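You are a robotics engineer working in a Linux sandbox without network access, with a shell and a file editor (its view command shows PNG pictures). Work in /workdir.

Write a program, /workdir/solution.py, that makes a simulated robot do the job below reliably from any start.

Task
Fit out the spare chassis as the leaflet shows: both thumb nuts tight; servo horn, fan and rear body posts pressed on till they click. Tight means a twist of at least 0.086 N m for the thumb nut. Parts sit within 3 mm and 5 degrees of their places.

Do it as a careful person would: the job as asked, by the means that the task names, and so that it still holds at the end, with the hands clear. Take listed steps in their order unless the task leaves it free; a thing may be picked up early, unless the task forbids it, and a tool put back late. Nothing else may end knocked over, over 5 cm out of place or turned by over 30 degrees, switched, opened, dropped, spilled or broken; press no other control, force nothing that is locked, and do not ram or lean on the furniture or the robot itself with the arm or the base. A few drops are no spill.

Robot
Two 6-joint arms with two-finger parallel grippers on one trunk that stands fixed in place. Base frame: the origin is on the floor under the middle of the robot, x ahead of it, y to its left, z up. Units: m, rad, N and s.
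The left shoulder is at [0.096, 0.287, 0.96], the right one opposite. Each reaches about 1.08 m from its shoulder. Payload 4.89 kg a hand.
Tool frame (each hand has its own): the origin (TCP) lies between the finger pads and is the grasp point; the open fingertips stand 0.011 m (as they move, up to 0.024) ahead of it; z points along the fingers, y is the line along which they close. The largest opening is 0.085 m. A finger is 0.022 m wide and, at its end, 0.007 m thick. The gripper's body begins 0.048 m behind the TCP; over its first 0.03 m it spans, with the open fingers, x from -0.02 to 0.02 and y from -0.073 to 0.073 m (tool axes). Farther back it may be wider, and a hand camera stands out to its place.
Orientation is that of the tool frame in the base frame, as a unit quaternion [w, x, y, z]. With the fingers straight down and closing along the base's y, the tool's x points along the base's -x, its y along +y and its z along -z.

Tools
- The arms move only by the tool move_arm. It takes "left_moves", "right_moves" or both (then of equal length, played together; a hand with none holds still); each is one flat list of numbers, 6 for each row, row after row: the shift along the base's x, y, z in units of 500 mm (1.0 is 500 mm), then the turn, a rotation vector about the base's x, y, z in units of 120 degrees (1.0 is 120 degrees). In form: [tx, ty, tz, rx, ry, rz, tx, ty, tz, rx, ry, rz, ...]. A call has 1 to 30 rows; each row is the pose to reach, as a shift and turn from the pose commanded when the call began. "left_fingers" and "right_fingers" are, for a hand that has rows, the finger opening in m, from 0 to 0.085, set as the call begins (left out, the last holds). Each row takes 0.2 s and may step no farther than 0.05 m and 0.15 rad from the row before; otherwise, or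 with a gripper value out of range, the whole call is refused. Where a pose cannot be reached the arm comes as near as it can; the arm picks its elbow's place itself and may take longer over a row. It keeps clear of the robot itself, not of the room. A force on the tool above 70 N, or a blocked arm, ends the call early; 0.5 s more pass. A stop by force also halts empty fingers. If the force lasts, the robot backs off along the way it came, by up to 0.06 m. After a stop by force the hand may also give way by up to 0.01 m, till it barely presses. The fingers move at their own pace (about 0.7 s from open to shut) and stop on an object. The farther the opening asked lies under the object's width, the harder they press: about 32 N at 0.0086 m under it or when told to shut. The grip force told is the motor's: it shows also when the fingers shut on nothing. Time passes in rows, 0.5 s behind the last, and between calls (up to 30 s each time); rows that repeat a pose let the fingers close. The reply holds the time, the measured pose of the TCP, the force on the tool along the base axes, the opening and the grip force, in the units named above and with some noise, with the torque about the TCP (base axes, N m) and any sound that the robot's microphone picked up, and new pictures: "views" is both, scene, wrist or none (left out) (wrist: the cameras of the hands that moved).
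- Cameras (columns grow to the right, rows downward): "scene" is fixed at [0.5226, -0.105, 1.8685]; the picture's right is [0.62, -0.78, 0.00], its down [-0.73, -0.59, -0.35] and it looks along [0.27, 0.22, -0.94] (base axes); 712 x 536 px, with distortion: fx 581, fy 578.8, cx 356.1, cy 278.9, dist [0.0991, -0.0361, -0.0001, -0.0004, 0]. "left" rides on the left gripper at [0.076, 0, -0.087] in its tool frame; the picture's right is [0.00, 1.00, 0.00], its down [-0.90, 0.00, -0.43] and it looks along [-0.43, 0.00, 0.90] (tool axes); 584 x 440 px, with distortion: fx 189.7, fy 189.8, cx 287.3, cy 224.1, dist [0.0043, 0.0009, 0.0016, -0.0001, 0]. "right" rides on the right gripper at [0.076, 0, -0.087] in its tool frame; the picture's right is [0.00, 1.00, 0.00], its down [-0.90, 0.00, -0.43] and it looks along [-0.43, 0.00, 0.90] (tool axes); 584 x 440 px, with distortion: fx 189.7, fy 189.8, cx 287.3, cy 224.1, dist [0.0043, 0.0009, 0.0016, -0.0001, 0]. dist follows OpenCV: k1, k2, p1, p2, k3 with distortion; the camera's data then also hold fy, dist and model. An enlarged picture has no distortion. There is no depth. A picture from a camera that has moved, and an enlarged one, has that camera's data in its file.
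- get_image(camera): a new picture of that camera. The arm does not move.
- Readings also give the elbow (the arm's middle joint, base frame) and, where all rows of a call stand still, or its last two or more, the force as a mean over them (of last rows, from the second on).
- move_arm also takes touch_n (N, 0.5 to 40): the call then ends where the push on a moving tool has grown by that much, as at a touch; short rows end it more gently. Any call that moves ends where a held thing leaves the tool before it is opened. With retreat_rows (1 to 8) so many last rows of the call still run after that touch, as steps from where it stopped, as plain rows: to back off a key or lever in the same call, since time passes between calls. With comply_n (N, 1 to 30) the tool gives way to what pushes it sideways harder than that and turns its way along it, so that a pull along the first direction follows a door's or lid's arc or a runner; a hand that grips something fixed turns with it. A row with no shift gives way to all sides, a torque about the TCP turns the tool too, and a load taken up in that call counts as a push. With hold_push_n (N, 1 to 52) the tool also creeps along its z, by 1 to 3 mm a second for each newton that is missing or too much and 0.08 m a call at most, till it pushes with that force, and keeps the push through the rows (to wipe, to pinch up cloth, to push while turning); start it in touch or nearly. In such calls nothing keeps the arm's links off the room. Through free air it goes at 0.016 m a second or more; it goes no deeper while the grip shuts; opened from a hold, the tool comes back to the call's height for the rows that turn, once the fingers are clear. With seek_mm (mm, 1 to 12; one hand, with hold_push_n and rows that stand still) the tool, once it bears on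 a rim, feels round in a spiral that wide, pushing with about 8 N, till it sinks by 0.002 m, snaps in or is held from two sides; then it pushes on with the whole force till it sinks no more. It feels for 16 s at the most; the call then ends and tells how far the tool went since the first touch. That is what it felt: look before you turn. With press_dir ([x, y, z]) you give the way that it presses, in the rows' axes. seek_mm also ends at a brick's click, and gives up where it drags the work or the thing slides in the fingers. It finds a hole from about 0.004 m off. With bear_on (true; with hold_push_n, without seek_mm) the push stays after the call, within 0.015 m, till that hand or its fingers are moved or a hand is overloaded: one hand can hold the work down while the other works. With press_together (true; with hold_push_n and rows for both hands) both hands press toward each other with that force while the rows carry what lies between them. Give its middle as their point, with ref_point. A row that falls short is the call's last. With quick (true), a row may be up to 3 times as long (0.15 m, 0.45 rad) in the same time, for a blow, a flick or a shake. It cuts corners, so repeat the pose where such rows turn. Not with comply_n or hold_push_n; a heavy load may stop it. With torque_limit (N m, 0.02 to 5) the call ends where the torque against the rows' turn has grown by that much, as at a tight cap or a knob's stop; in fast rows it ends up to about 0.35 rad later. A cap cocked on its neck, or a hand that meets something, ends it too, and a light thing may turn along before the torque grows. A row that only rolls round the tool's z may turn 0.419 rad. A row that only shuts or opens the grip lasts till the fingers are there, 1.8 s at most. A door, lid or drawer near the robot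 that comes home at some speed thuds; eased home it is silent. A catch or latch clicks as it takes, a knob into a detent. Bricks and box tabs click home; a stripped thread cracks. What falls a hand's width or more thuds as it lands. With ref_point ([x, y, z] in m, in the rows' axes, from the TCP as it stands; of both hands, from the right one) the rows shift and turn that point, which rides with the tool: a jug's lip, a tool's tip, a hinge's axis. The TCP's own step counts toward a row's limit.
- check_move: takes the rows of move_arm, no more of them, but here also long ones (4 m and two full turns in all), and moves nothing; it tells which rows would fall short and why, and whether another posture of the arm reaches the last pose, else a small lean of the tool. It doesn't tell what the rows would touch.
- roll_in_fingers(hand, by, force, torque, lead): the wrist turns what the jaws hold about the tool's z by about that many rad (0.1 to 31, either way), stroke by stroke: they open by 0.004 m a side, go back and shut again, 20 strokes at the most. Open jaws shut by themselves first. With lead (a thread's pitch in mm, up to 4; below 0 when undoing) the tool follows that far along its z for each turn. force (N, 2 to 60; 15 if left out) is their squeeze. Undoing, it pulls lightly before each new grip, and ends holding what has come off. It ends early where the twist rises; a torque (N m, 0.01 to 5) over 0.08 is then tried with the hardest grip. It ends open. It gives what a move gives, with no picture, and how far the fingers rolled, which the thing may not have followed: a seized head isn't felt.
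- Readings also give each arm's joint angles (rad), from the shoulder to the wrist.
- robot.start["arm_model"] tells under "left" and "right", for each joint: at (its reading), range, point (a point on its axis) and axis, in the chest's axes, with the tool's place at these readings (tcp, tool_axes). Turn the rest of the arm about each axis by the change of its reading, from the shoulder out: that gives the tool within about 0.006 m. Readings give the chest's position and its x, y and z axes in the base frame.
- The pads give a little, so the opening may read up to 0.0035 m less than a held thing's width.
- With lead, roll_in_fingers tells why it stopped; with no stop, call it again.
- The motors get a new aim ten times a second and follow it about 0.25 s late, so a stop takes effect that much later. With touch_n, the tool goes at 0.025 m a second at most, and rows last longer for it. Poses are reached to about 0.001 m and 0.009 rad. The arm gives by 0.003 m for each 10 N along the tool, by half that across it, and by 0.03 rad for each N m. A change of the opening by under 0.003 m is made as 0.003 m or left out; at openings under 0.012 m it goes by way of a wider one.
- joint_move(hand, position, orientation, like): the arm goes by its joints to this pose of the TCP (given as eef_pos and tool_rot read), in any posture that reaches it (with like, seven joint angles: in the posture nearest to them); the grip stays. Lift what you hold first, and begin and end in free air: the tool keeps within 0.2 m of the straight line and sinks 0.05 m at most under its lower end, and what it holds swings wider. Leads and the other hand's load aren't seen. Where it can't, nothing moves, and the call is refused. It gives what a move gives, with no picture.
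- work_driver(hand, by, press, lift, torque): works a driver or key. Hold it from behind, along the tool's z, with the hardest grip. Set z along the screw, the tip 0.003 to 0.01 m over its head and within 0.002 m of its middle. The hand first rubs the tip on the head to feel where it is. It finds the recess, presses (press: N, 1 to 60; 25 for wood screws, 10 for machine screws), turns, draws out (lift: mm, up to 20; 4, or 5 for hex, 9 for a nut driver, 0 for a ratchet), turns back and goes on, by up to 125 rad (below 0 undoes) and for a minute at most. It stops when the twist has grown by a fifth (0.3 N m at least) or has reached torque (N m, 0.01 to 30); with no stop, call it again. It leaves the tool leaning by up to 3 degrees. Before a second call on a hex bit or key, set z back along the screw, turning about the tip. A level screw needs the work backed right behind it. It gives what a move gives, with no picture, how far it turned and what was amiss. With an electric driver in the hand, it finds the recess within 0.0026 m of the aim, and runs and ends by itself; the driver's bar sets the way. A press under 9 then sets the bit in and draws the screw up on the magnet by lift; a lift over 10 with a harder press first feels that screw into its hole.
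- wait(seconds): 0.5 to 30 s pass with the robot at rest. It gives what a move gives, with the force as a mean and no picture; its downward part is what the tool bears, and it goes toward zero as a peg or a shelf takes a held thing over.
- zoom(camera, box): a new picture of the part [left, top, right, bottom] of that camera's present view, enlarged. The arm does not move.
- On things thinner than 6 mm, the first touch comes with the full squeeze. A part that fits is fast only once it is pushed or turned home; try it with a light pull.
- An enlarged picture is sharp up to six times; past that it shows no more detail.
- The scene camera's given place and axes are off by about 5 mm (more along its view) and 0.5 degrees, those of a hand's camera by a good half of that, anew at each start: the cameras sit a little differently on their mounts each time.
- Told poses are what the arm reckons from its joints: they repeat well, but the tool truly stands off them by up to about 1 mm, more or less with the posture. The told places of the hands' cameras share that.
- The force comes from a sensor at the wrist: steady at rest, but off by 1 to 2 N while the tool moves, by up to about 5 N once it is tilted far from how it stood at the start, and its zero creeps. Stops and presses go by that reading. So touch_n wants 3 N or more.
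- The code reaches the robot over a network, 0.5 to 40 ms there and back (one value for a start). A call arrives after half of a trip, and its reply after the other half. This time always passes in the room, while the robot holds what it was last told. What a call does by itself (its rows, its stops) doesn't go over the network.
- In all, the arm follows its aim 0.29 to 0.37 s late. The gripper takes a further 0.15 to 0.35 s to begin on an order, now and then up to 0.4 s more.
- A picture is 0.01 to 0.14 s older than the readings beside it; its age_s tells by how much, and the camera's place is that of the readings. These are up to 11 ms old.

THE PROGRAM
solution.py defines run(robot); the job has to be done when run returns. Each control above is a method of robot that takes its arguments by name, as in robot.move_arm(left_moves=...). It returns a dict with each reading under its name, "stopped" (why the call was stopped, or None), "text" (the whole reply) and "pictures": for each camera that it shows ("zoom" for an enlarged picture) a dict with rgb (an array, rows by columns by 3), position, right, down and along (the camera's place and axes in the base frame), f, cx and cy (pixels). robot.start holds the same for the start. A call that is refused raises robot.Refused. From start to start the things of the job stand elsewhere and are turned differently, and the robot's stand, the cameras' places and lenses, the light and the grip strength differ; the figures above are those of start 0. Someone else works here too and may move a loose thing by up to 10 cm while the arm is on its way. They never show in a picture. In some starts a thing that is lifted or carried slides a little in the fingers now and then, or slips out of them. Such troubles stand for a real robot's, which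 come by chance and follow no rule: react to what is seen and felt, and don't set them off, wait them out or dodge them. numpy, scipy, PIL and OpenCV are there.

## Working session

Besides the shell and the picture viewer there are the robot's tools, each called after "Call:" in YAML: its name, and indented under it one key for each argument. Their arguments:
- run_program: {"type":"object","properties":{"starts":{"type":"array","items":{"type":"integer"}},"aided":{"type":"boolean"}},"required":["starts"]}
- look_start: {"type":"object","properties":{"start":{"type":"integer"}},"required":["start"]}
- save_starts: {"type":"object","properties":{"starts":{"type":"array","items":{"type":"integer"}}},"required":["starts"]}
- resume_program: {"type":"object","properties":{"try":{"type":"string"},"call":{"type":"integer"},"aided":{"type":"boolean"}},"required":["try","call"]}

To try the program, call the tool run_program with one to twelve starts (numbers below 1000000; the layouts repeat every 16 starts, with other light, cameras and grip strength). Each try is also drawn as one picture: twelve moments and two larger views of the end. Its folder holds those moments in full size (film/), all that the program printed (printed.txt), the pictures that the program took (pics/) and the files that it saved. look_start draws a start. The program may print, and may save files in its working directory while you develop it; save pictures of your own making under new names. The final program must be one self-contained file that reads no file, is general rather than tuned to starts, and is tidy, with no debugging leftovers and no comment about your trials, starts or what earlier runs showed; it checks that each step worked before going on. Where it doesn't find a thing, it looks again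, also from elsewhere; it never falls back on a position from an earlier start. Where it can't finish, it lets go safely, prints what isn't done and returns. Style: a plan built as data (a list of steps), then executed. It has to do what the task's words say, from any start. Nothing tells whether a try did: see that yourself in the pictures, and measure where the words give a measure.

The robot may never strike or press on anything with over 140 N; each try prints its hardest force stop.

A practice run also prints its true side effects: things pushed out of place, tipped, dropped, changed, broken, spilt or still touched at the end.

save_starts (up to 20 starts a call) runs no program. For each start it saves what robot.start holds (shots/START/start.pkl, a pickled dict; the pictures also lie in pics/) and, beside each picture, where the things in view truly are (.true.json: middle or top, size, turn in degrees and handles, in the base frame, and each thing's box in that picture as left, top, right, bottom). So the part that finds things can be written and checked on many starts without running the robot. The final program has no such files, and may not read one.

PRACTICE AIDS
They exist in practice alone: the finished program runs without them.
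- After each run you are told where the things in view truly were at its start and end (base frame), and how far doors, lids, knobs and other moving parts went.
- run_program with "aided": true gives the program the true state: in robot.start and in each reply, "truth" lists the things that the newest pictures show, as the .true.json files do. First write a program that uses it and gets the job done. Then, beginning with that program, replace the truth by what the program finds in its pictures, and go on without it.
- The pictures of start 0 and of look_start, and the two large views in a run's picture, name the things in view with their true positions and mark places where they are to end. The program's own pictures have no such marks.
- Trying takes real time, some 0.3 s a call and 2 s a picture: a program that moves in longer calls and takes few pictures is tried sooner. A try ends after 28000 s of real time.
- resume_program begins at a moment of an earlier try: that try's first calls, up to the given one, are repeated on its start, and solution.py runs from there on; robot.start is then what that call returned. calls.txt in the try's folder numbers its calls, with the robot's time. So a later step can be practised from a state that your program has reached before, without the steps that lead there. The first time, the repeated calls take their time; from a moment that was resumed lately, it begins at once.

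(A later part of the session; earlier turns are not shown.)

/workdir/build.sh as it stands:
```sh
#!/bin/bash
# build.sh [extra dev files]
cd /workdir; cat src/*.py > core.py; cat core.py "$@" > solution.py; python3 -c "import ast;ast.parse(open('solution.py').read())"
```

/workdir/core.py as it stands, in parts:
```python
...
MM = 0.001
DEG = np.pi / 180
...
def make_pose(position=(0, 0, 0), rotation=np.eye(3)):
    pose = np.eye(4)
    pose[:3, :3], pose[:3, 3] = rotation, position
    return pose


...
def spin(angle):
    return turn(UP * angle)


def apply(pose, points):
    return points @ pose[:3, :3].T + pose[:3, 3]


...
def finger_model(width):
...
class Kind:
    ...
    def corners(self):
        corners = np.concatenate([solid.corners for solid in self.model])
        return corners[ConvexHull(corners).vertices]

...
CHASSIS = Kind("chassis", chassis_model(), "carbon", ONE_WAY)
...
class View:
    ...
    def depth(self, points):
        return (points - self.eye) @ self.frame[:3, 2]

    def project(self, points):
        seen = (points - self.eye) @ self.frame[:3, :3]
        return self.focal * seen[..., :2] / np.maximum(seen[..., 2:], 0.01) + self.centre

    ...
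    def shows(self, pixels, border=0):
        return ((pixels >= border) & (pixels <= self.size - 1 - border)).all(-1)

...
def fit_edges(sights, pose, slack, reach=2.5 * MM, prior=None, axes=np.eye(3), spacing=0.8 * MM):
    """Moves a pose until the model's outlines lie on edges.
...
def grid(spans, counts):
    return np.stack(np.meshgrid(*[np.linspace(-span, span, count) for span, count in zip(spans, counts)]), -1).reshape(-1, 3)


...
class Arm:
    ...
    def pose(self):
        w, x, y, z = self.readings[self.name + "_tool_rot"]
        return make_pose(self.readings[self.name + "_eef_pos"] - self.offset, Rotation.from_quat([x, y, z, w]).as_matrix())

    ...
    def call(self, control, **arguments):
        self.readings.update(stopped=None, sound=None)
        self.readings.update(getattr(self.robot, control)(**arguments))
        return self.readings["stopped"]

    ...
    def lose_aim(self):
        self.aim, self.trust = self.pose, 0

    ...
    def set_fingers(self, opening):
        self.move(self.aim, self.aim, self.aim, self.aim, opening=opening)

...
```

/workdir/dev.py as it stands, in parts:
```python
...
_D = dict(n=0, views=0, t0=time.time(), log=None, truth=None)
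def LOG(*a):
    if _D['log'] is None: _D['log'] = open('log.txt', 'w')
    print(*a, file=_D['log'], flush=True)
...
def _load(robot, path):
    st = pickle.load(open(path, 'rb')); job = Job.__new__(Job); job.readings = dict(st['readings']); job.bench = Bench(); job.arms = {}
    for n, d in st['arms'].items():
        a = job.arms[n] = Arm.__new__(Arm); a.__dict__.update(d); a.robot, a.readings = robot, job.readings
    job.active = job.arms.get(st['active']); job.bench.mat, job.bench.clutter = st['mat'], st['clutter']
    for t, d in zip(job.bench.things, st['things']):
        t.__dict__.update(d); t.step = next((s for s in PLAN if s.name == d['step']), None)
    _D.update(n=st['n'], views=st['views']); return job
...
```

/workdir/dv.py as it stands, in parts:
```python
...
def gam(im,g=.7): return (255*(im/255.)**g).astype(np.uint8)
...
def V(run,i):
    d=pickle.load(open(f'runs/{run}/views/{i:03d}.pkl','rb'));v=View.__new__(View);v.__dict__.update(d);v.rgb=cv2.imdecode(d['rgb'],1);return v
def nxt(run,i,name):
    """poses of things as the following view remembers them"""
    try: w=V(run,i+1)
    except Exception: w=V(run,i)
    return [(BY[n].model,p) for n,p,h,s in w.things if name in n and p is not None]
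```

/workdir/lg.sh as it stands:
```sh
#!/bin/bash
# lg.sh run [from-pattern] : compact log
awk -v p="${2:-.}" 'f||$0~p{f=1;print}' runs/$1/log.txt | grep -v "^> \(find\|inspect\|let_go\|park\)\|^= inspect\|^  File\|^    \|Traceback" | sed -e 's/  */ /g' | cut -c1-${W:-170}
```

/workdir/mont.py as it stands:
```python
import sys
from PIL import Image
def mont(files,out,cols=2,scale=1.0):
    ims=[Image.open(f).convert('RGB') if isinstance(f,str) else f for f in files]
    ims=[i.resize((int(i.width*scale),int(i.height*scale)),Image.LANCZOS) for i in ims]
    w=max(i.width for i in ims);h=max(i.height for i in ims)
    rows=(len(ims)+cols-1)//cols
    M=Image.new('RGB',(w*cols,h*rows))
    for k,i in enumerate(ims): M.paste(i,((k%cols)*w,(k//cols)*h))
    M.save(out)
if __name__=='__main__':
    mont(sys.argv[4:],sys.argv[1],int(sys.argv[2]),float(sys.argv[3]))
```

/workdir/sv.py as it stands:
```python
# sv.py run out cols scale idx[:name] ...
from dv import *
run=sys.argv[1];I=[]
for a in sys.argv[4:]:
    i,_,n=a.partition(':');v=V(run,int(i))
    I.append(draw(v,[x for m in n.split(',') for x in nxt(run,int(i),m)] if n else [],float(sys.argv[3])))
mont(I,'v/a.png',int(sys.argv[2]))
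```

```bash
cd /workdir && W=300 ./lg.sh 020_start16; cat runs/020_start16/printed.txt; python3 sv.py 020_start16 4 0.8 0 1 2 3 4 5 6 7
```

```text
[0.054, 0.553, 0.0, 1.81, 2.365, 1.583, -1.009] 57.85828541221598
 view 0 zoom 5.6
truth [('spare chassis', [0.712, 0.205, 0.776], -76.0, 0, [0.74, 0.812]), ('thumb nut', [0.754, -0.07, 0.76], -90.0, 0, [0.754, 0.765]), ('thumb nut', [0.651, 0.257, 0.778], -130.0, 0, [0.773, 0.784])]
 #52 146s move 3 hold_=4 torqu=0.06 -> [650.2 255.4 800.4] L0 F[-4.6 0. 3.8] Mz0.02 w15.7 g29 
 roll 104 joint -1.81 [-0.04 -0.02 0.02]
 #53 147s move 3 hold_=4 torqu=0.06 -> [649.8 255.7 800.2] L1 F[-5.2 1.9 3.6] Mz0.02 w15.7 g29 
 roll 149 joint -2.61 [0.05 0.1 0.02]
 view 1 zoom 5.6
truth [('spare chassis', [0.712, 0.205, 0.776], -76.0, 0, [0.74, 0.812]), ('thumb nut', [0.754, -0.07, 0.76], -90.0, 0, [0.754, 0.765]), ('thumb nut', [0.651, 0.257, 0.778], 137.0, 0, [0.773, 0.784])]
 #56 150s move 4 finge=0.024 -> [649.6 255.7 800.6] L1 F[ 0.3 -1.6 0.9] Mz-0.01 w23.6 g0 
 view 2 zoom 5.6
truth [('spare chassis', [0.712, 0.205, 0.776], -76.0, 0, [0.74, 0.812]), ('thumb nut', [0.754, -0.07, 0.76], -90.0, 0, [0.754, 0.765]), ('thumb nut', [0.651, 0.257, 0.778], 136.0, 0, [0.773, 0.784])]
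 #59 153s move 5 -> [650.7 255.6 799.3] L0 F[0. 0.4 1.2] Mz-0.01 w23.6 g0 
 roll 58 joint -1.01 [-0.05 0. -0.01]
 #60 155s move 4 finge=0.007 -> [650.6 255.5 799.3] L0 F[-1.2 -0.1 1.1] Mz0.01 w15.7 g26 
 #61 156s move 3 hold_=4 torqu=0.06 -> [650. 255.4 799.4] L1 F[-4.5 -0.1 6.5] Mz0.02 w15.7 g26 
 roll 104 joint -1.81 [-0.09 0.12 0.02]
 #62 158s move 3 hold_=4 torqu=0.06 -> [649.5 255.7 799.3] L0 F[-5.5 1.6 3.3] Mz0.00 w15.7 g26 
 roll 149 joint -2.61 [0.08 0.03 0. ]
 view 3 zoom 5.6
truth [('spare chassis', [0.712, 0.205, 0.776], -76.0, 0, [0.74, 0.812]), ('thumb nut', [0.754, -0.07, 0.76], -90.0, 0, [0.754, 0.765]), ('thumb nut', [0.651, 0.257, 0.778], 43.0, 0, [0.772, 0.783])]
 #65 161s move 4 finge=0.024 -> [649.6 255.6 798.9] L0 F[ 0.6 -1.5 0.1] Mz-0.03 w23.6 g0 
 view 4 zoom 5.6
truth [('spare chassis', [0.712, 0.205, 0.776], -76.0, 0, [0.74, 0.812]), ('thumb nut', [0.754, -0.07, 0.76], -90.0, 0, [0.754, 0.765]), ('thumb nut', [0.651, 0.257, 0.778], 43.0, 0, [0.772, 0.783])]
 #68 164s move 5 -> [651. 255.7 797.4] L1 F[0.2 0.8 0.3] Mz0.00 w23.6 g0 
 roll 58 joint -1.01 [-0.12 0.03 0. ]
 #69 166s move 4 finge=0.007 -> [651. 255.7 797.4] L1 F[0.1 0.1 0.1] Mz0.00 w15.7 g26 
 #70 167s move 3 hold_=4 torqu=0.06 -> [650.2 255.8 797.3] L0 F[-4.9 0. 5.4] Mz0.03 w15.7 g26 
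 roll 104 joint -1.81 [-0.1 -0.02 0.03]
 #71 168s move 3 hold_=4 torqu=0.06 -> [649.8 256.1 797.2] L1 F[-5.8 2. 5. ] Mz0.00 w15.7 g26 
 roll 149 joint -2.61 [0.05 0.05 0. ]
 view 5 zoom 5.5
truth [('spare chassis', [0.712, 0.205, 0.776], -76.0, 0, [0.74, 0.812]), ('thumb nut', [0.754, -0.07, 0.76], -90.0, 0, [0.754, 0.765]), ('thumb nut', [0.651, 0.257, 0.778], -48.0, 0, [0.772, 0.783])]
 #74 172s move 4 finge=0.024 -> [649.9 255.5 797.5] L0 F[-0.3 -1.5 0. ] Mz-0.01 w23.6 g0 
 view 6 zoom 5.5
truth [('spare chassis', [0.712, 0.206, 0.776], -76.0, 0, [0.74, 0.812]), ('thumb nut', [0.754, -0.07, 0.76], -90.0, 0, [0.754, 0.765]), ('thumb nut', [0.651, 0.257, 0.778], -48.0, 0, [0.772, 0.783])]
 #77 174s move 5 -> [651. 255.6 795.2] L1 F[-0.9 0. -0.3] Mz-0.01 w23.6 g0 
 roll 58 joint -1.00 [-0.01 -0.12 -0.01]
 #78 176s move 4 finge=0.007 -> [650.9 255.6 795.3] L1 F[-0.7 0. 0. ] Mz-0.03 w15.7 g26 
 #79 178s move 4 finge=0.024 -> [651. 255.6 795.3] L1 F[-0.9 0.1 -0.6] Mz-0.01 w23.6 g0 
 view 7 zoom 5.4
truth [('spare chassis', [0.712, 0.206, 0.776], -76.0, 0, [0.74, 0.812]), ('thumb nut', [0.754, -0.07, 0.76], -90.0, 0, [0.754, 0.765]), ('thumb nut', [0.651, 0.257, 0.778], -48.0, 0, [0.772, 0.783])]
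```

View /workdir/v/a.png

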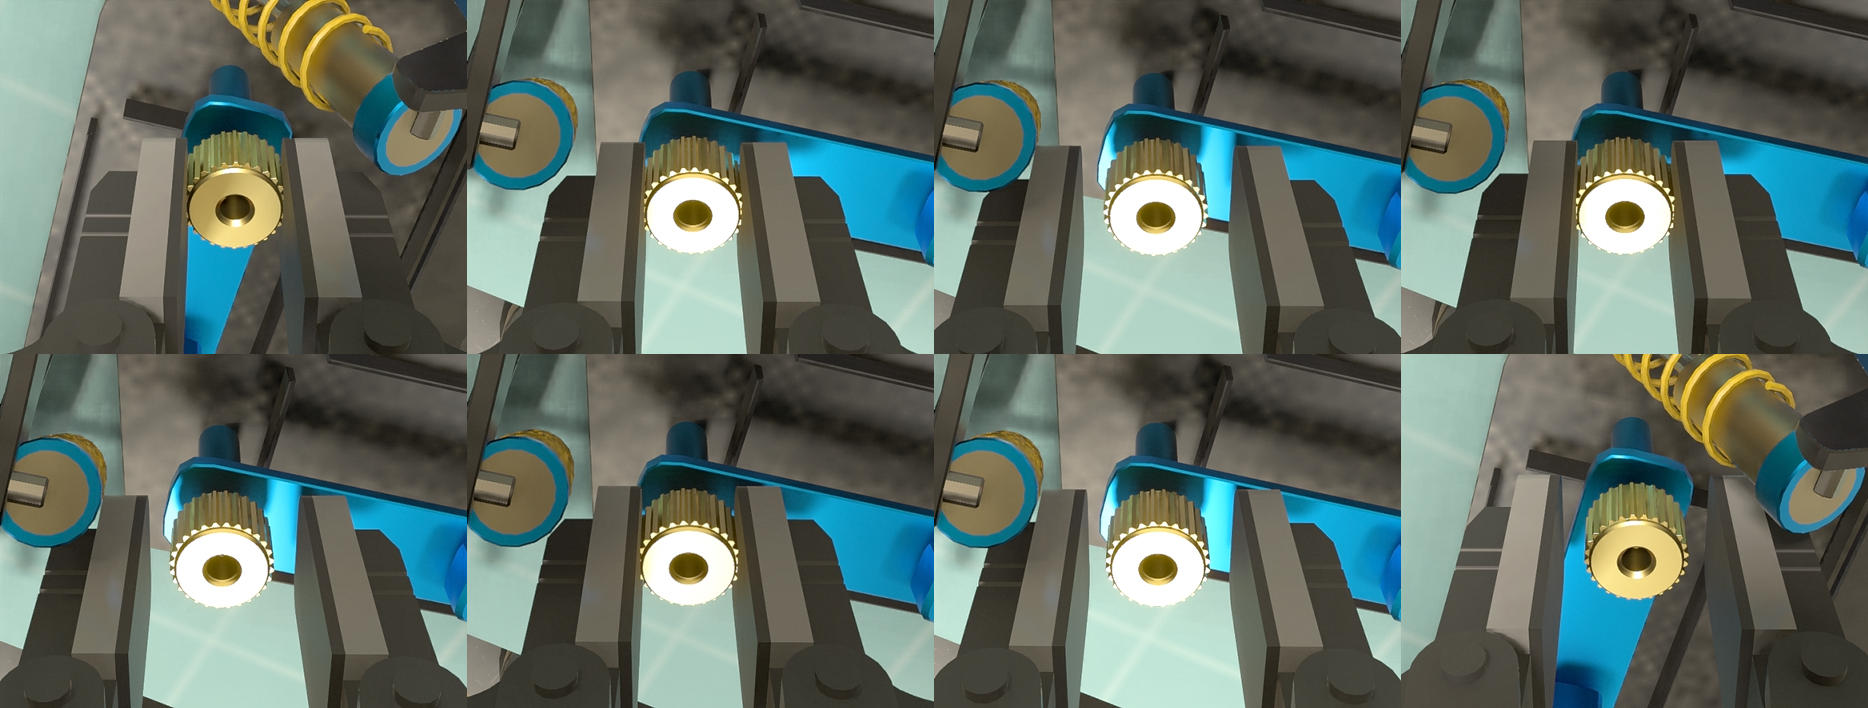

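```bash
cd /workdir
cat > o.py <<'E'
def run(robot):
    job = _D['job'] = _load(robot, '/workdir/runs/019_start16/states/8.pkl'); job.readings.update(robot.start)
    arm = job.arms['left']; arm.lose_aim(); _D['views'] = 0
    stud = np.array([0.6508, 0.2552, 0.775])
    def look():
        arm.look(grid((0.02,0.02,0.01),(2,2,2)) + stud)
        LOG('truth', [(t['centre'], t['yaw'], t['tilt'], t['foot_top_z']) for t in job.readings.get('truth') or [] if ('nut' in t['name'] or 'chassis' in t['name']) and t['centre'][1] > 0])
    def roll(angle, step=0.4, hold=0, shift=(0,0,0), **o):
        n = int(abs(angle) / step) + 1
        z = arm.pose[:3, 2]
        rows = np.array([np.zeros(6)] * hold + [np.r_[np.array(shift) * (i + 1) / n / 0.5, z * angle * (i + 1) / n / (120 * DEG)] for i in range(n)])
        s = arm.call('move_arm', left_moves=rows.ravel().tolist(), **o); arm.lose_aim()
        LOG('   joint %.3f' % job.readings['left_joint angles'][-1], np.round(job.readings['left_moment'], 3))
        return s
    J = lambda: job.readings['left_joint angles'][-1]
    try:
        roll(1.5)
        for k in range(14):
            F = arm.force
            arm.set_fingers(0.024); F = (F - arm.force) * [1, 1, 0]
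            roll(J() - 2.3)
            roll(0.0, shift=F * 0.5 * 0.15 * MM)
            look()
            arm.set_fingers(0.010)
            s = roll(4.6, shift=(0, 0, -4.6 * 0.7 / 6.283 * MM), torque_limit=0.05, step=0.25)
            if s: break
        for k in range(3):
            arm.call('wait', seconds=0.5); LOG(np.round(job.readings['left_moment'], 3))
        arm.set_fingers(0.024); roll(J() - 2.3); look(); arm.set_fingers(0.010)
        for k in range(14):
            roll(0.06)
        arm.set_fingers(0.024); look()
    except Exception:
        LOG(traceback.format_exc())
E
./build.sh dev.py o.py
```

```text
(no output)
```

Call:
resume_program:
  try: "019_start16"
  call: 70
  aided: true

```text
start 16: the program ran to its end; ended at 199 s after 40 calls; force stops 0; side effects: none; picture: runs/021_start16/film.png
truly, at the start (base frame, m): spare chassis middle [0.712, 0.206, 0.776], turned -76.0 degrees; saddle pack middle [0.904, -0.254, 0.751], turned 92.0 degrees; saddle pack middle [0.834, -0.181, 0.751], turned 89.0 degrees; battery strap middle [0.767, -0.035, 0.762], turned -1.0 degrees; steering servo middle [0.819, 0.563, 0.76], turned -142.0 degrees; radio receiver middle [0.899, 0.199, 0.748], turned -107.0 degrees; speed control middle [0.984, 0.419, 0.75], turned 82.0 degrees; foam bumper middle [1.033, 0.528, 0.751], turned -138.0 degrees; bumper plate middle [0.711, 0.556, 0.746], turned -98.0 degrees; thumb nut middle [0.754, -0.07, 0.76], turned -90.0 degrees; body post middle [0.842, -0.07, 0.779], turned -90.0 degrees; thumb nut middle [0.798, -0.07, 0.76], turned -90.0 degrees; body post middle [0.886, -0.07, 0.779], turned -90.0 degrees; servo horn middle [0.745, 0.46, 0.761], turned -90.0 degrees; cooling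 fan middle [0.896, -0.137, 0.746], turned 62.0 degrees
truly, at the end (base frame, m): spare chassis middle [0.727, 0.275, 0.776], turned -24.0 degrees; saddle pack middle [0.904, -0.254, 0.751], turned 92.0 degrees; saddle pack middle [0.834, -0.181, 0.751], turned 89.0 degrees; battery strap middle [0.723, 0.227, 0.771], turned -24.0 degrees; steering servo middle [0.819, 0.563, 0.76], turned -142.0 degrees; radio receiver middle [0.918, 0.233, 0.748], turned -161.0 degrees; speed control middle [0.984, 0.419, 0.75], turned 82.0 degrees; foam bumper middle [1.033, 0.528, 0.751], turned -138.0 degrees; bumper plate middle [0.711, 0.556, 0.746], turned -98.0 degrees; thumb nut middle [0.754, -0.07, 0.76], turned -90.0 degrees; body post middle [0.842, -0.07, 0.779], turned -90.0 degrees; thumb nut middle [0.649, 0.26, 0.777], turned -175.0 degrees; body post middle [0.886, -0.07, 0.779], turned -90.0 degrees; servo horn middle [0.745, 0.46, 0.761], turned -90.0 degrees; cooling fan middle [0.896, -0.137, 0.746], turned 62.0 degrees
```

```bash
cd /workdir && W=220 ./lg.sh 021_start16 | grep -v "view\|finge"; cat runs/021_start16/printed.txt
```

```text
 #50 145s move 4 -> [649.9 256. 800.4] L0 F[-3.3 2.4 1.1] Mz0.02 w15.7 g29 
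 joint -2.513 [0.02 0.15 0.02]
 #52 150s move 13 -> [649.7 254.9 799.7] L0 F[-4.5 -0.8 1.2] Mz-0.02 w25.2 g2 
 joint 2.306 [-0.12 0. -0.02]
 #53 151s move 1 -> [649.8 254.9 799.7] L0 F[-4.3 -0.9 1.4] Mz-0.02 w25.2 g2 
 joint 2.307 [-0.11 0. -0.02]
truth [([0.725, 0.27, 0.776], -23.0, 0, [0.74, 0.812]), ([0.647, 0.252, 0.778], -127.0, 0, [0.773, 0.784])]
 #57 161s move 19 torqu=0.05 -> [651. 256.1 800.2] L1 F[ 0.1 -0.2 0.4] Mz-0.02 w15.7 g21 
 joint -2.295 [ 0. -0.01 -0.02]
 #59 166s move 12 -> [651. 255.5 801.3] L1 F[0.2 0.4 0.8] Mz0.01 w23.9 g0 
 joint 2.302 [-0.06 0.03 0.01]
 #60 168s move 1 -> [651.1 255.6 800.1] L1 F[-0.1 0.1 0.6] Mz-0.01 w23.9 g0 
 joint 2.299 [-0.02 -0.02 -0.01]
truth [([0.727, 0.273, 0.776], -23.0, 0, [0.74, 0.812]), ([0.649, 0.256, 0.778], -29.0, 0, [0.772, 0.783])]
 #64 174s move 19 torqu=0.05 -> [649.7 256.2 799.7] L1 F[ 0.1 0.1 -0.1] Mz0.00 w15.7 g22 stopped in row 9 (left hand): the torque grew by the amount asked; the commanded pose is now the measured one 
 joint 0.550 [0. 0.06 0. ]
[ 0.08 -0.03 -0.02]
[0.05 0. 0. ]
[-0.04 -0.03 -0.01]
 #69 180s move 5 -> [649.3 255.9 799.4] L1 F[-0.7 0.1 0.7] Mz0.00 w23.9 g0 
 joint 2.297 [-0.01 -0.09 0. ]
truth [([0.728, 0.276, 0.776], -25.0, 0, [0.74, 0.812]), ([0.649, 0.26, 0.777], -134.0, 0, [0.772, 0.783])]
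 #73 184s move 1 -> [650. 256.5 799.7] L1 F[ 0.9 1.1 -0.2] Mz-0.03 w15.7 g22 
 joint 2.236 [-0.04 -0.1 -0.03]
 #74 185s move 1 -> [649.8 256.4 799.7] L1 F[-0.8 0.5 -0.2] Mz-0.01 w15.7 g21 
 joint 2.173 [-0.09 -0.08 -0.01]
 #75 186s move 1 -> [649.7 256.4 799.7] L0 F[-0.8 0.2 0.8] Mz0.00 w15.7 g22 
 joint 2.117 [-0.09 -0.04 0. ]
 #76 187s move 1 -> [649.6 256.3 799.7] L1 F[-1.2 -0.3 0. ] Mz0.01 w15.7 g22 
 joint 2.053 [-0.01 -0.09 0.01]
 #77 188s move 1 -> [649.3 256.3 799.6] L1 F[-0.4 -0.8 0.9] Mz-0.01 w15.7 g22 
 joint 1.995 [ 0.08 -0.04 -0.01]
 #78 189s move 1 -> [649.2 256.3 799.6] L1 F[-0.6 0. 0.2] Mz-0.01 w15.7 g22 
 joint 1.939 [-0.06 -0.01 -0.01]
 #79 189s move 1 -> [649.1 256.1 799.6] L1 F[-2.2 -1.2 0.7] Mz0.01 w15.7 g21 
 joint 1.876 [-0.01 0.05 0.01]
 #80 190s move 1 -> [649. 256.1 799.5] L1 F[-3.3 -1.2 0.3] Mz0.02 w15.7 g21 
 joint 1.817 [-0.05 0.02 0.02]
 #81 191s move 1 -> [648.9 256.1 799.5] L1 F[-2.6 -1.7 1.2] Mz0.02 w15.7 g21 
 joint 1.761 [0.04 0.07 0.02]
 #82 192s move 1 -> [648.7 256.3 799.5] L1 F[-3.7 -1.9 0.5] Mz0.02 w15.7 g22 
 joint 1.700 [ 0.03 -0.06 0.02]
 #83 193s move 1 -> [648.5 256.3 799.4] L1 F[-4.3 0.3 1.2] Mz0.03 w15.7 g21 
 joint 1.635 [0.04 0.08 0.03]
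 #84 194s move 1 -> [648.3 256.3 799.4] L1 F[-3.3 -1. 1. ] Mz0.02 w15.7 g22 
 joint 1.580 [-0.06 0.05 0.02]
 #85 195s move 1 -> [648.2 256.3 799.4] L1 F[-4.1 1.3 1.4] Mz0.00 w15.7 g22 
 joint 1.515 [0.03 0.15 0. ]
 #86 196s move 1 -> [648.1 256. 799.4] L1 F[-4.7 1.2 2.1] Mz0.03 w15.7 g21 
 joint 1.459 [0.01 0.09 0.03]
truth [([0.727, 0.275, 0.776], -24.0, 0, [0.74, 0.812]), ([0.649, 0.26, 0.777], -175.0, 0, [0.772, 0.783])]
```

```bash
cd /workdir && cat > s1.py <<'E'
from dv import *
def hulls(v,items,scale=1.5,col=(255,0,255)):
    im=cv2.resize(gam(v.rgb),None,fx=scale,fy=scale,interpolation=cv2.INTER_CUBIC)
    for model,pose in items:
        for s in model:
            P=apply(pose,s.corners)
            if v.depth(P).min()<0.02: continue
            q=((v.project(P)+.5)*scale-.5).astype(np.float32)
            cv2.polylines(im,[(cv2.convexHull(q)*16).astype(np.int32)],True,col,1,cv2.LINE_AA,4)
    return Image.fromarray(im)
if __name__=='__main__':
    ch=nxt('019_start16',17,'chassis')[0][1]
    M=[s for s in CHASSIS.model if not s.exact]
    I=[hulls(V('019_start16',i),[(M,ch)],1.6) for i in (16,18)]+[hulls(V('020_start16',i),[(M,ch),(finger_model(V('020_start16',i).width),V('020_start16',i).hand)],1.6) for i in (7,2)]
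    mont(I,'v/a.png',2)
E
python3 s1.py
```

```text
(no output)
```

View /workdir/v/a.png

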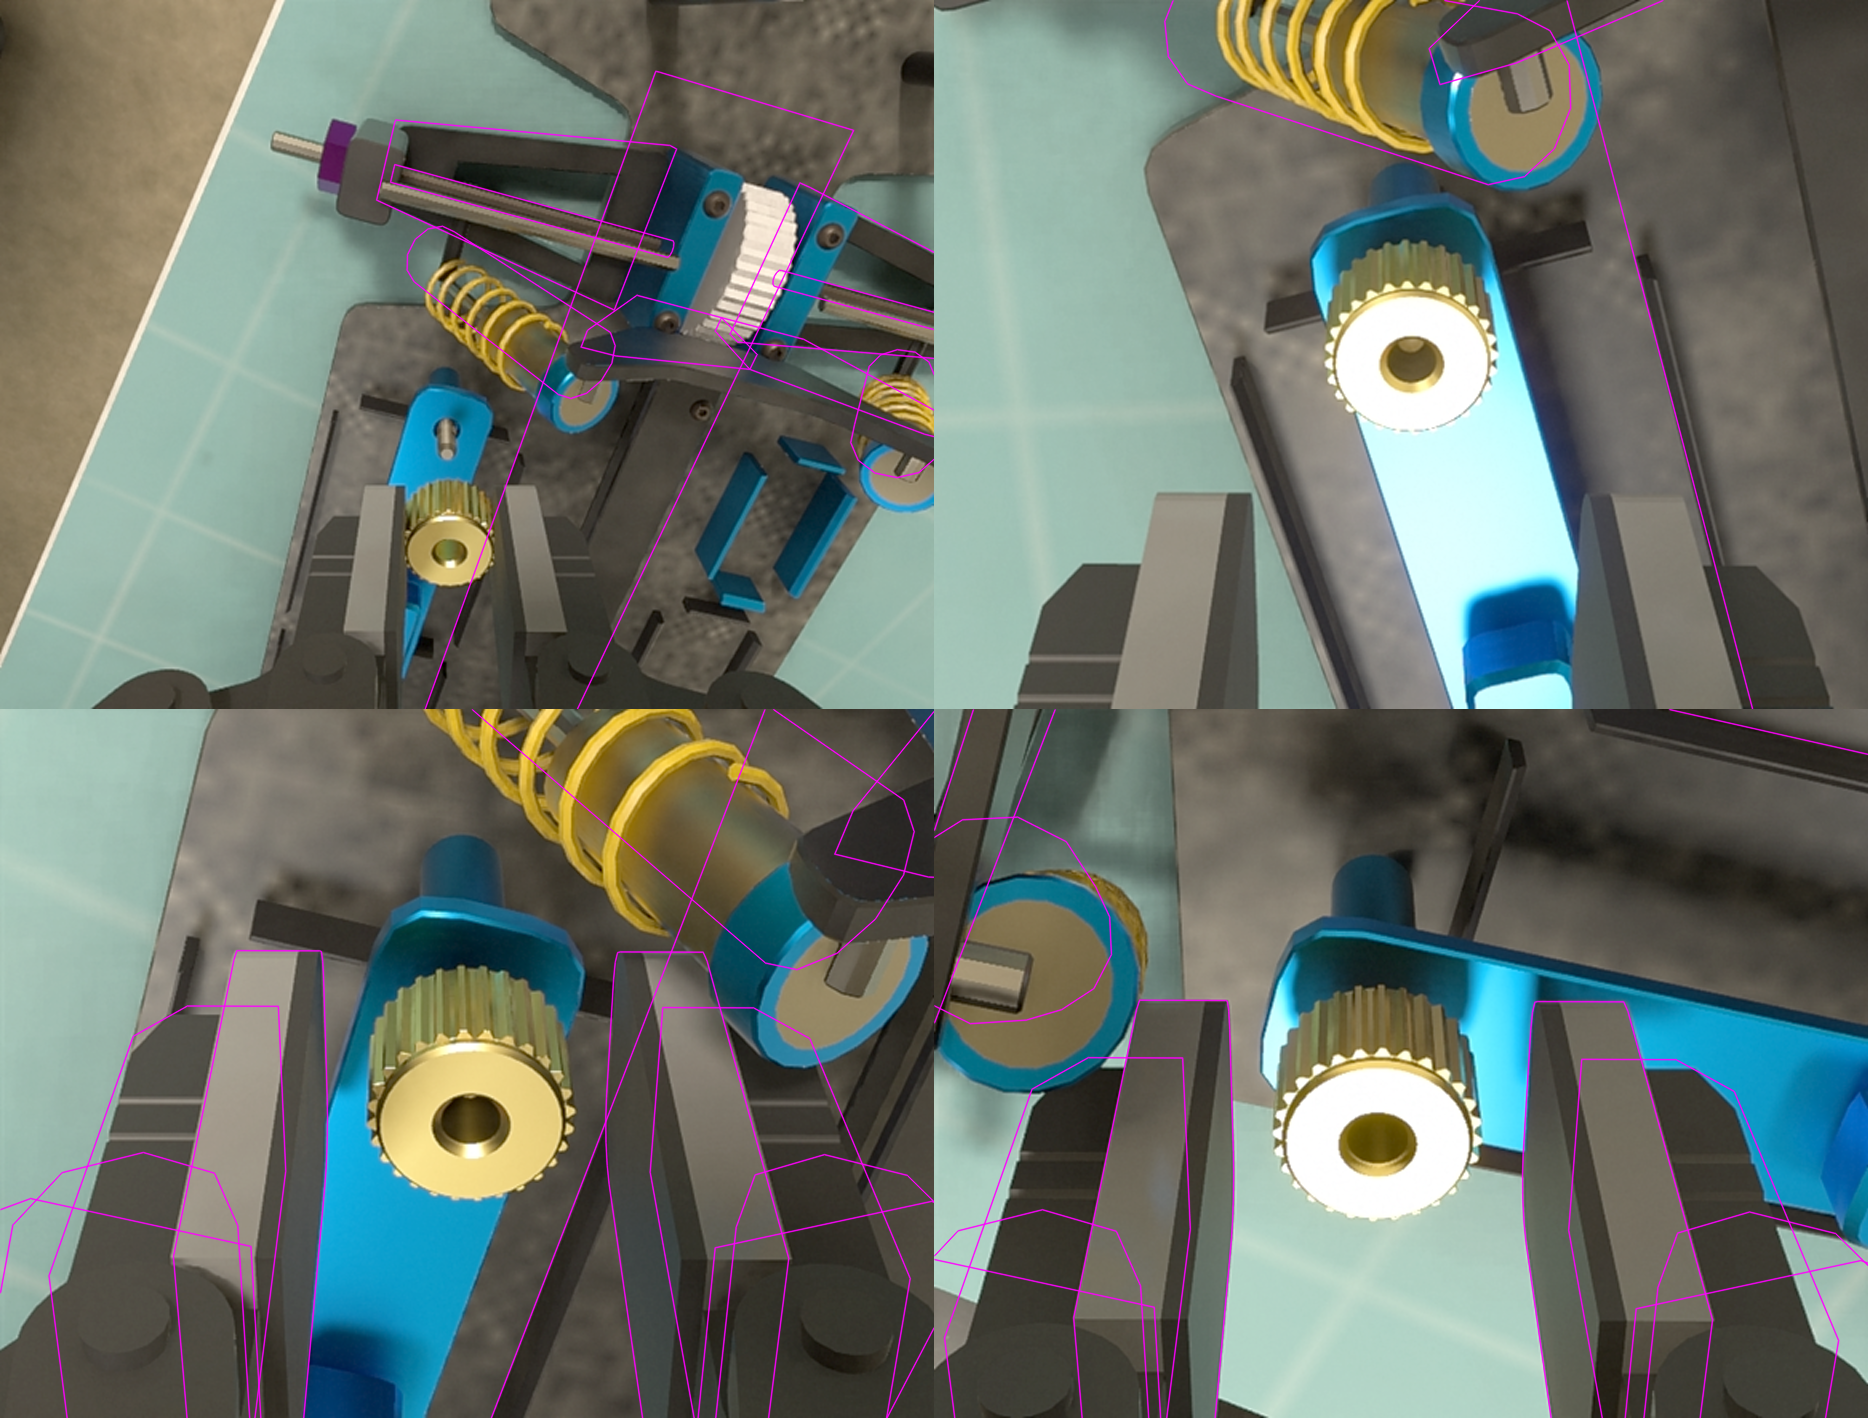

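```bash
cd /workdir && cat fd.py; cat f2.py | head -60; ls runs/013_start0/views | wc -l; grep -n "fit_chassis\|^  view" runs/013_start0/log.txt | grep -B1 fit_chassis | grep -o "view [0-9]*\|share [0-9.]*" | paste -s
```

```text
"""fits model dimensions to saved views. groups: [(views, pose, level)]"""
from dv import *
from scipy.optimize import least_squares
def ring(v,solid,pose):
    q=v.project(apply(pose,solid.corners));return q[cv2.convexHull(q.astype(np.float32),returnPoints=False)[:,0]]
def sdist(R,P):
    e=np.roll(R,-1,0)-R;n=unit(np.c_[e[:,1],-e[:,0]]);n*=np.sign(((R-R.mean(0))*n).sum(1))[:,None]
    return ((P[:,None]-R)*n).sum(2).max(1)
def fitdims(make,th,groups,fixed=(),others=None,reaches=(1.5,1,.6,.5),zs=.3):
    keys=[k for k in th if k not in fixed];th=dict(th);P=[g[1] for g in groups];th0=dict(th)
    for reach in reaches:
        M=make(**th);obs=[]
        for gi,(vs,_,lv) in enumerate(groups):
            for v in vs:
                oth=[(finger_model(v.width),v.hand)]+(others or [])
                pts,tg=v.outline(M,P[gi],oth,.0006);W=apply(P[gi],pts);n,o,s=v.find_edges(W,tg@P[gi][:3,:3].T,reach*MM)
                q0=v.project(W);q=v.project(W+n*o[:,None]);ex=[i for i,S in enumerate(M) if S.exact]
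                own=np.array(ex)[np.argmin([abs(sdist(ring(v,M[i],P[gi]),q0)) for i in ex],0)]
                for i in ex:
                    m=(own==i)&(s>.05)
                    if m.any(): obs.append((gi,v,i,q[m],np.clip(s[m]/.15,0,1)*v.depth(P[gi][:3,3])/v.focal/MM))
        def un(x):
            t=dict(th);t.update(zip(keys,x));d=x[len(keys):].reshape(-1,6)
            return t,[make_pose(p[:3,3]+a[:3]*MM,turn(a[3:]*DEG)@p[:3,:3]) for p,a in zip(P,d)]
        def res(x):
            t,Q=un(x);M=make(**t);r=[sdist(ring(v,M[i],Q[g]),q)*w for g,v,i,q,w in obs]
            r.append([.05*(t[k]-th0[k]) for k in keys])
            for q,g in zip(Q,groups):
                if g[2]: r.append(np.r_[q[:2,2]/DEG*1.5,(q[2,3]-g[1][2,3])/MM*.3/zs])
            return np.concatenate(r)
        x=least_squares(res,np.r_[[th[k] for k in keys],np.zeros(6*len(P))],loss='cauchy',f_scale=.15,max_nfev=12,diff_step=None,x_scale=1).x
        th,P=un(x)
    print({k:round(float(v),2) for k,v in th.items()},'rms',np.median(abs(res(np.r_[[th[k] for k in keys],np.zeros(6*len(P))]))))
    for p in P: print('  ',(p[:3,3]*1000).round(1),round(tilt_of(p)/DEG,2))
    return th,P
def level(p,z=None):
    q=make_pose(p[:3,3].copy(),swing(p[:3,2],UP)@p[:3,:3])
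    if z: q[2,3]=z
    return q
def show(M,groups,P,cols=4):
    I=[]
    for g,p in zip(groups,P):
        for v in g[0]:
            q=v.project(apply(p,np.concatenate([s.corners for s in M])));I.append(draw(v,[(M,p)],300/np.ptp(q,axis=0).max(),True))
    mont(I,'v/a.png',cols)
from fd import *
from types import SimpleNamespace as NS
th=dict(n0x=-198.2,n0y=33.8,n1x=-191.3,n1y=56.2,n2x=-188.3,ny=60,n3x=-163,n4x=-160,n4y=57.5,n5x=-150.8,d0=-105.6,d1=-94.8,d2=-90.8,dy=74,d3=96.6,d4=100.6,d5=109.4,tail=166.2,taily=22.2,
 sx=-66,sy=45,sl=41.6,sw=21.6,se=11,ss=31,sh=14.8,wall=1.8,rx=-15,ry=45,rl=35.6,rw=27.6,re=18,rs=25,rh=7,ex=33,ey=45,el=39.6,ew=37.6,ee=28,es=30,
 px=36.2,py=-46.5,pl=70.6,pw=46.5,pe=38,ps=60,stx=81,sty=-46.5,std=7,sth=26.8,sd=4,st=38,
 t0=-108,t1=56,tw=13.8,tz=28.6,mx=80,mz=23,md=35.3,m0=14,m1=64,md2=29.4,m2=72,ml=39.7,mh=41,my=11.4,
 ax=129,az=20,ay=94,hd=13.3,h0=79.2,h1=83.6,ul=14,uw=9.7,uy=74,u0=4.7,u1=35.5,bl=34.8,bw=7.4,by=11.6,bh=32,l0=33,l1=37,ld=3,pd=32.6,pw2=5,
 kl=17.7,kw=21.6,kx=156.1,ky=22.9,k0=25.8,k1=32.2,od=12.9,ox=158.4,oy=27.1,oh=43.5,oi=6.5,nd=5.5,nx=-174,npy=28,nh=72,nb=1.5)
def make(**t):
    p=NS(**t)
    def pocket(colour,x,y,length,width,end_wall,side_wall,height):
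        walls=([rect(p.wall,end_wall,x=x+s*(length+p.wall)/2,y=y) for s in BOTH]+[rect(side_wall,p.wall,x=x,y=y+s*(width+p.wall)/2) for s in BOTH])
        return [Solid(colour,prism(wall,2,height,0.3)) for wall in walls]
    def axle(x,shock_x,shock_z,tower_x,tower_z):
        S=[]
        for s in BOTH:
            foot,head=np.array([shock_x,57*s,shock_z-43]),np.array([shock_x,30*s,shock_z])
            tower=[(0,29),(18*s,29),(34*s,tower_z),(28*s,tower_z),(0,tower_z-11)]
            S+=[rough("any",prism([(x-18,15*s),(x+18,15*s),(x+8,72*s),(x-8,72*s)],5,10)),rough("any",rod((x,12*s,20),(x,70*s,20),3.5)),
             Solid("steel",rod((x,70*s,p.az),(x,p.ay*s,p.az),4)),Solid("purple",along_y(prism(circle(p.hd,x,p.az,6),*sorted((p.h0*s,p.h1*s))))),
             Solid("black",prism(rect(p.ul,p.uw,2,x,p.uy*s),p.u0,p.u1,1)),Solid("blue",prism(rect(p.bl,p.bw,1,x,p.by*s),2,p.bh,1)),
             Solid("steel",rod((x,14.8*s,p.l0),(x,72*s,p.l1),p.ld)),rough("any",rod(foot,head,15)),rough("black",along_x(prism(tower,tower_x-1.5,tower_x+1.5)))]
        return S+[Solid("white",along_y(prism(circle(p.pd,x,p.az),-p.pw2,p.pw2)))]
    nose=mirrored([(p.n0x,p.n0y),(p.n1x,p.n1y),(p.n2x,p.ny),(p.n3x,p.ny),(p.n4x,p.n4y),(p.n5x,28)])
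    deck=mirrored([(p.d0,27),(p.d1,p.dy-3),(p.d2,p.dy),(p.d3,p.dy),(p.d4,p.dy-3),(p.d5,27)])
    S=[rough("black",prism(rect(320,46),0,3)),Solid("carbon",prism(nose,0,3,.3)),Solid("carbon",prism(deck,0,3,.3)),Solid("carbon",prism(rect(40,2*p.taily,3,p.tail-20),0,3,.3))]
    S+=pocket("blue",p.sx,p.sy,p.sl,p.sw,p.se,p.ss,p.sh)+pocket("black",p.rx,p.ry,p.rl,p.rw,p.re,p.rs,p.rh)+pocket("black",p.ex,p.ey,p.el,p.ew,p.ee,p.es,p.rh)
    for s in BOTH:
        S+=pocket("black",p.px*s,p.py,p.pl,p.pw,p.pe,p.ps,p.rh)+[Solid("blue",prism(circle(p.std,p.stx*s,p.sty),2,p.sth,.4)),Solid("steel",prism(circle(p.sd,p.stx*s,p.sty),20,p.st,.7))]
    S+=[Solid("black",prism(rect(p.t1-p.t0,p.tw,2,(p.t0+p.t1)/2),p.tz-2.4,p.tz,.3)),Solid("black",along_y(prism(circle(p.md2,p.mx,p.mz,32),p.m1-1,p.m2,.5))),
      Solid("red",along_y(prism(circle(p.md,p.mx,p.mz,32),p.m0,p.m1,.5))),Solid("blue",prism(rect(p.ml,4.8,1,p.mx,p.my),2,p.mh,1)),rough("cream",along_y(prism(circle(42,80,29,32),2,8.7)))]
    S+=axle(-p.ax,-112,51,-119,59)+axle(p.ax,105,58,112,65)
    for s in BOTH:
        S+=[Solid("black",prism(rect(p.kl,p.kw,2,p.kx,p.ky*s),p.k0,p.k1,.5)),Solid("black",prism(circle(p.od,p.ox,p.oy*s),28,p.oh,.4)),Solid('black',flat(circle(p.oi,p.ox,p.oy*s),p.oh)),
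            Solid("black",prism(circle(p.nd,p.nx,p.npy*s),2,p.nh,p.nb))]
    return S
if __name__=='__main__':
  r='017_start0';W=[V(r,i) for i in range(2,44)];C=make_pose((.7155,.190,.740),spin(-75.9*DEG));keys=list(th);th0=dict(th)
  P=[fit_edges([(v,make(**th),[(finger_model(v.width),v.hand)])],C,(2,2,.5,.1,.1,1),2.5*MM)[0] for v in W]
  for reach in(1.5,1.2,.9,.7,.6,.6):
    M=make(**th);obs=[];ex=[i for i,S in enumerate(M) if S.exact]
    for gi,v in enumerate(W):
        pts,tg=v.outline(M,P[gi],[(finger_model(v.width),v.hand)],.0008);X=apply(P[gi],pts);n,o,s=v.find_edges(X,tg@P[gi][:3,:3].T,reach*MM)
        q0=v.project(X);q=v.project(X+n*o[:,None]);own=np.array(ex)[np.argmin([abs(sdist(ring(v,M[i],P[gi]),q0)) for i in ex],0)]
        for i in ex:
            m=(own==i)&(s>.05)
            if m.any(): obs.append((gi,v,i,q[m],np.clip(s[m]/.12,0,1)*v.depth(X[m])/v.focal/MM))
    G=np.concatenate([np.full(len(o[3]),o[0]) for o in obs])
    def res(M,Q,base=None,M0=None):
        return [base[k] if base and np.array_equal(M[i].corners,M0[i].corners) else sdist(ring(v,M[i],Q[g]),q)*w for k,(g,v,i,q,w) in enumerate(obs)]
    b=res(M,P);r0=np.concatenate(b);J=np.zeros((len(r0),len(keys)+6*len(W)))
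    for j,k in enumerate(keys): J[:,j]=(np.concatenate(res(make(**{**th,k:th[k]+.05}),P,b,M))-r0)/.05
    def mv(p,a,v): c=v.on_plane(v.size[None]/2,.76)[0];return make_pose(c+a[:3]*MM,turn(a[3:]*DEG))@make_pose(-c)@p
    for j in range(6): J[np.arange(len(r0)),len(keys)+6*G+j]=(np.concatenate(res(M,[mv(p,np.eye(6)[j]*.02,v) for p,v in zip(P,W)]))-r0)/.02
    cen=[apply(inverse(C),v.on_plane(v.size[None]/2,.76)[0]) for v in W]
    D=np.array([np.r_[(apply(p,c)-apply(C,c))/MM,turn_vector(p[:3,:3]@C[:3,:3].T)/DEG] for p,c in zip(P,cen)]);D[:,[0,1,5]]-=D[:,[0,1,5]].mean(0)
    pw=np.r_[np.full(len(keys),1/2.**2),np.tile(1/np.array([.5,.5,.3,.1,.1,.1])**2,len(W))];x0=np.r_[[th[k]-th0[k] for k in keys],D.ravel()];x=np.zeros(len(pw))
    for _ in range(6):
        w=1/(1+((r0+J@x)/(.25*reach))**2)/.5**2;x=np.linalg.solve(J.T@(J*w[:,None])+np.diag(pw),-J.T@(w*r0)-pw*x0)
    th={k:th[k]+d for k,d in zip(keys,x)};P=[mv(p,a,v) for p,a,v in zip(P,x[len(keys):].reshape(-1,6),W)];print(np.median(abs(r0)),D.mean(0).round(2),D.std(0).round(2))
13
view 40	share 0.79	view 41	share 0.87	view 45	share 0.76	view 46	share 0.74
```

```bash
cd /workdir && cat > s2.py <<'E'
from s1 import *
r='017_start0';W=[V(r,i) for i in range(2,44)];C=make_pose((.7155,.190,.740),spin(-75.9*DEG))
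P=[fit_edges([(v,CHASSIS.model,[(finger_model(v.width),v.hand)])],C,(2,2,.5,.1,.1,1),2.5*MM)[0] for v in W]
pickle.dump(P,open('P17.pkl','wb'))
def crops(M,at,n=12,size=.035,px=460):
    I=[];c=[]
    for i,(v,p) in enumerate(zip(W,P)):
        X=apply(p,np.array(at)*MM);q=v.project(X)
        if v.shows(q,25) and v.depth(X)>.03: c.append((v.depth(X)/v.focal,i))
    for _,i in sorted(c)[:n]:
        v,p=W[i],P[i];X=apply(p,np.array(at)*MM);h=size*v.focal/v.depth(X);s=px/2/h;q=v.project(X)*s
        im=hulls(v,[(M,p)],s).crop((q[0]-px/2,q[1]-px/2,q[0]+px/2,q[1]+px/2));I.append(im)
    print([i for _,i in sorted(c)[:n]]);return I
if __name__=='__main__':
    M=[s for s in CHASSIS.model if not s.exact and s.corners[:,2].max()>.04]
    mont(crops(M,(-108,-32,45),8)+crops(M,(108,-32,50),8),'v/a.png',4)
E
python3 s2.py
```

```text
[30, 3, 21, 9, 27, 15, 36, 33]
[29, 16, 11, 5, 10, 4, 40, 34]
```

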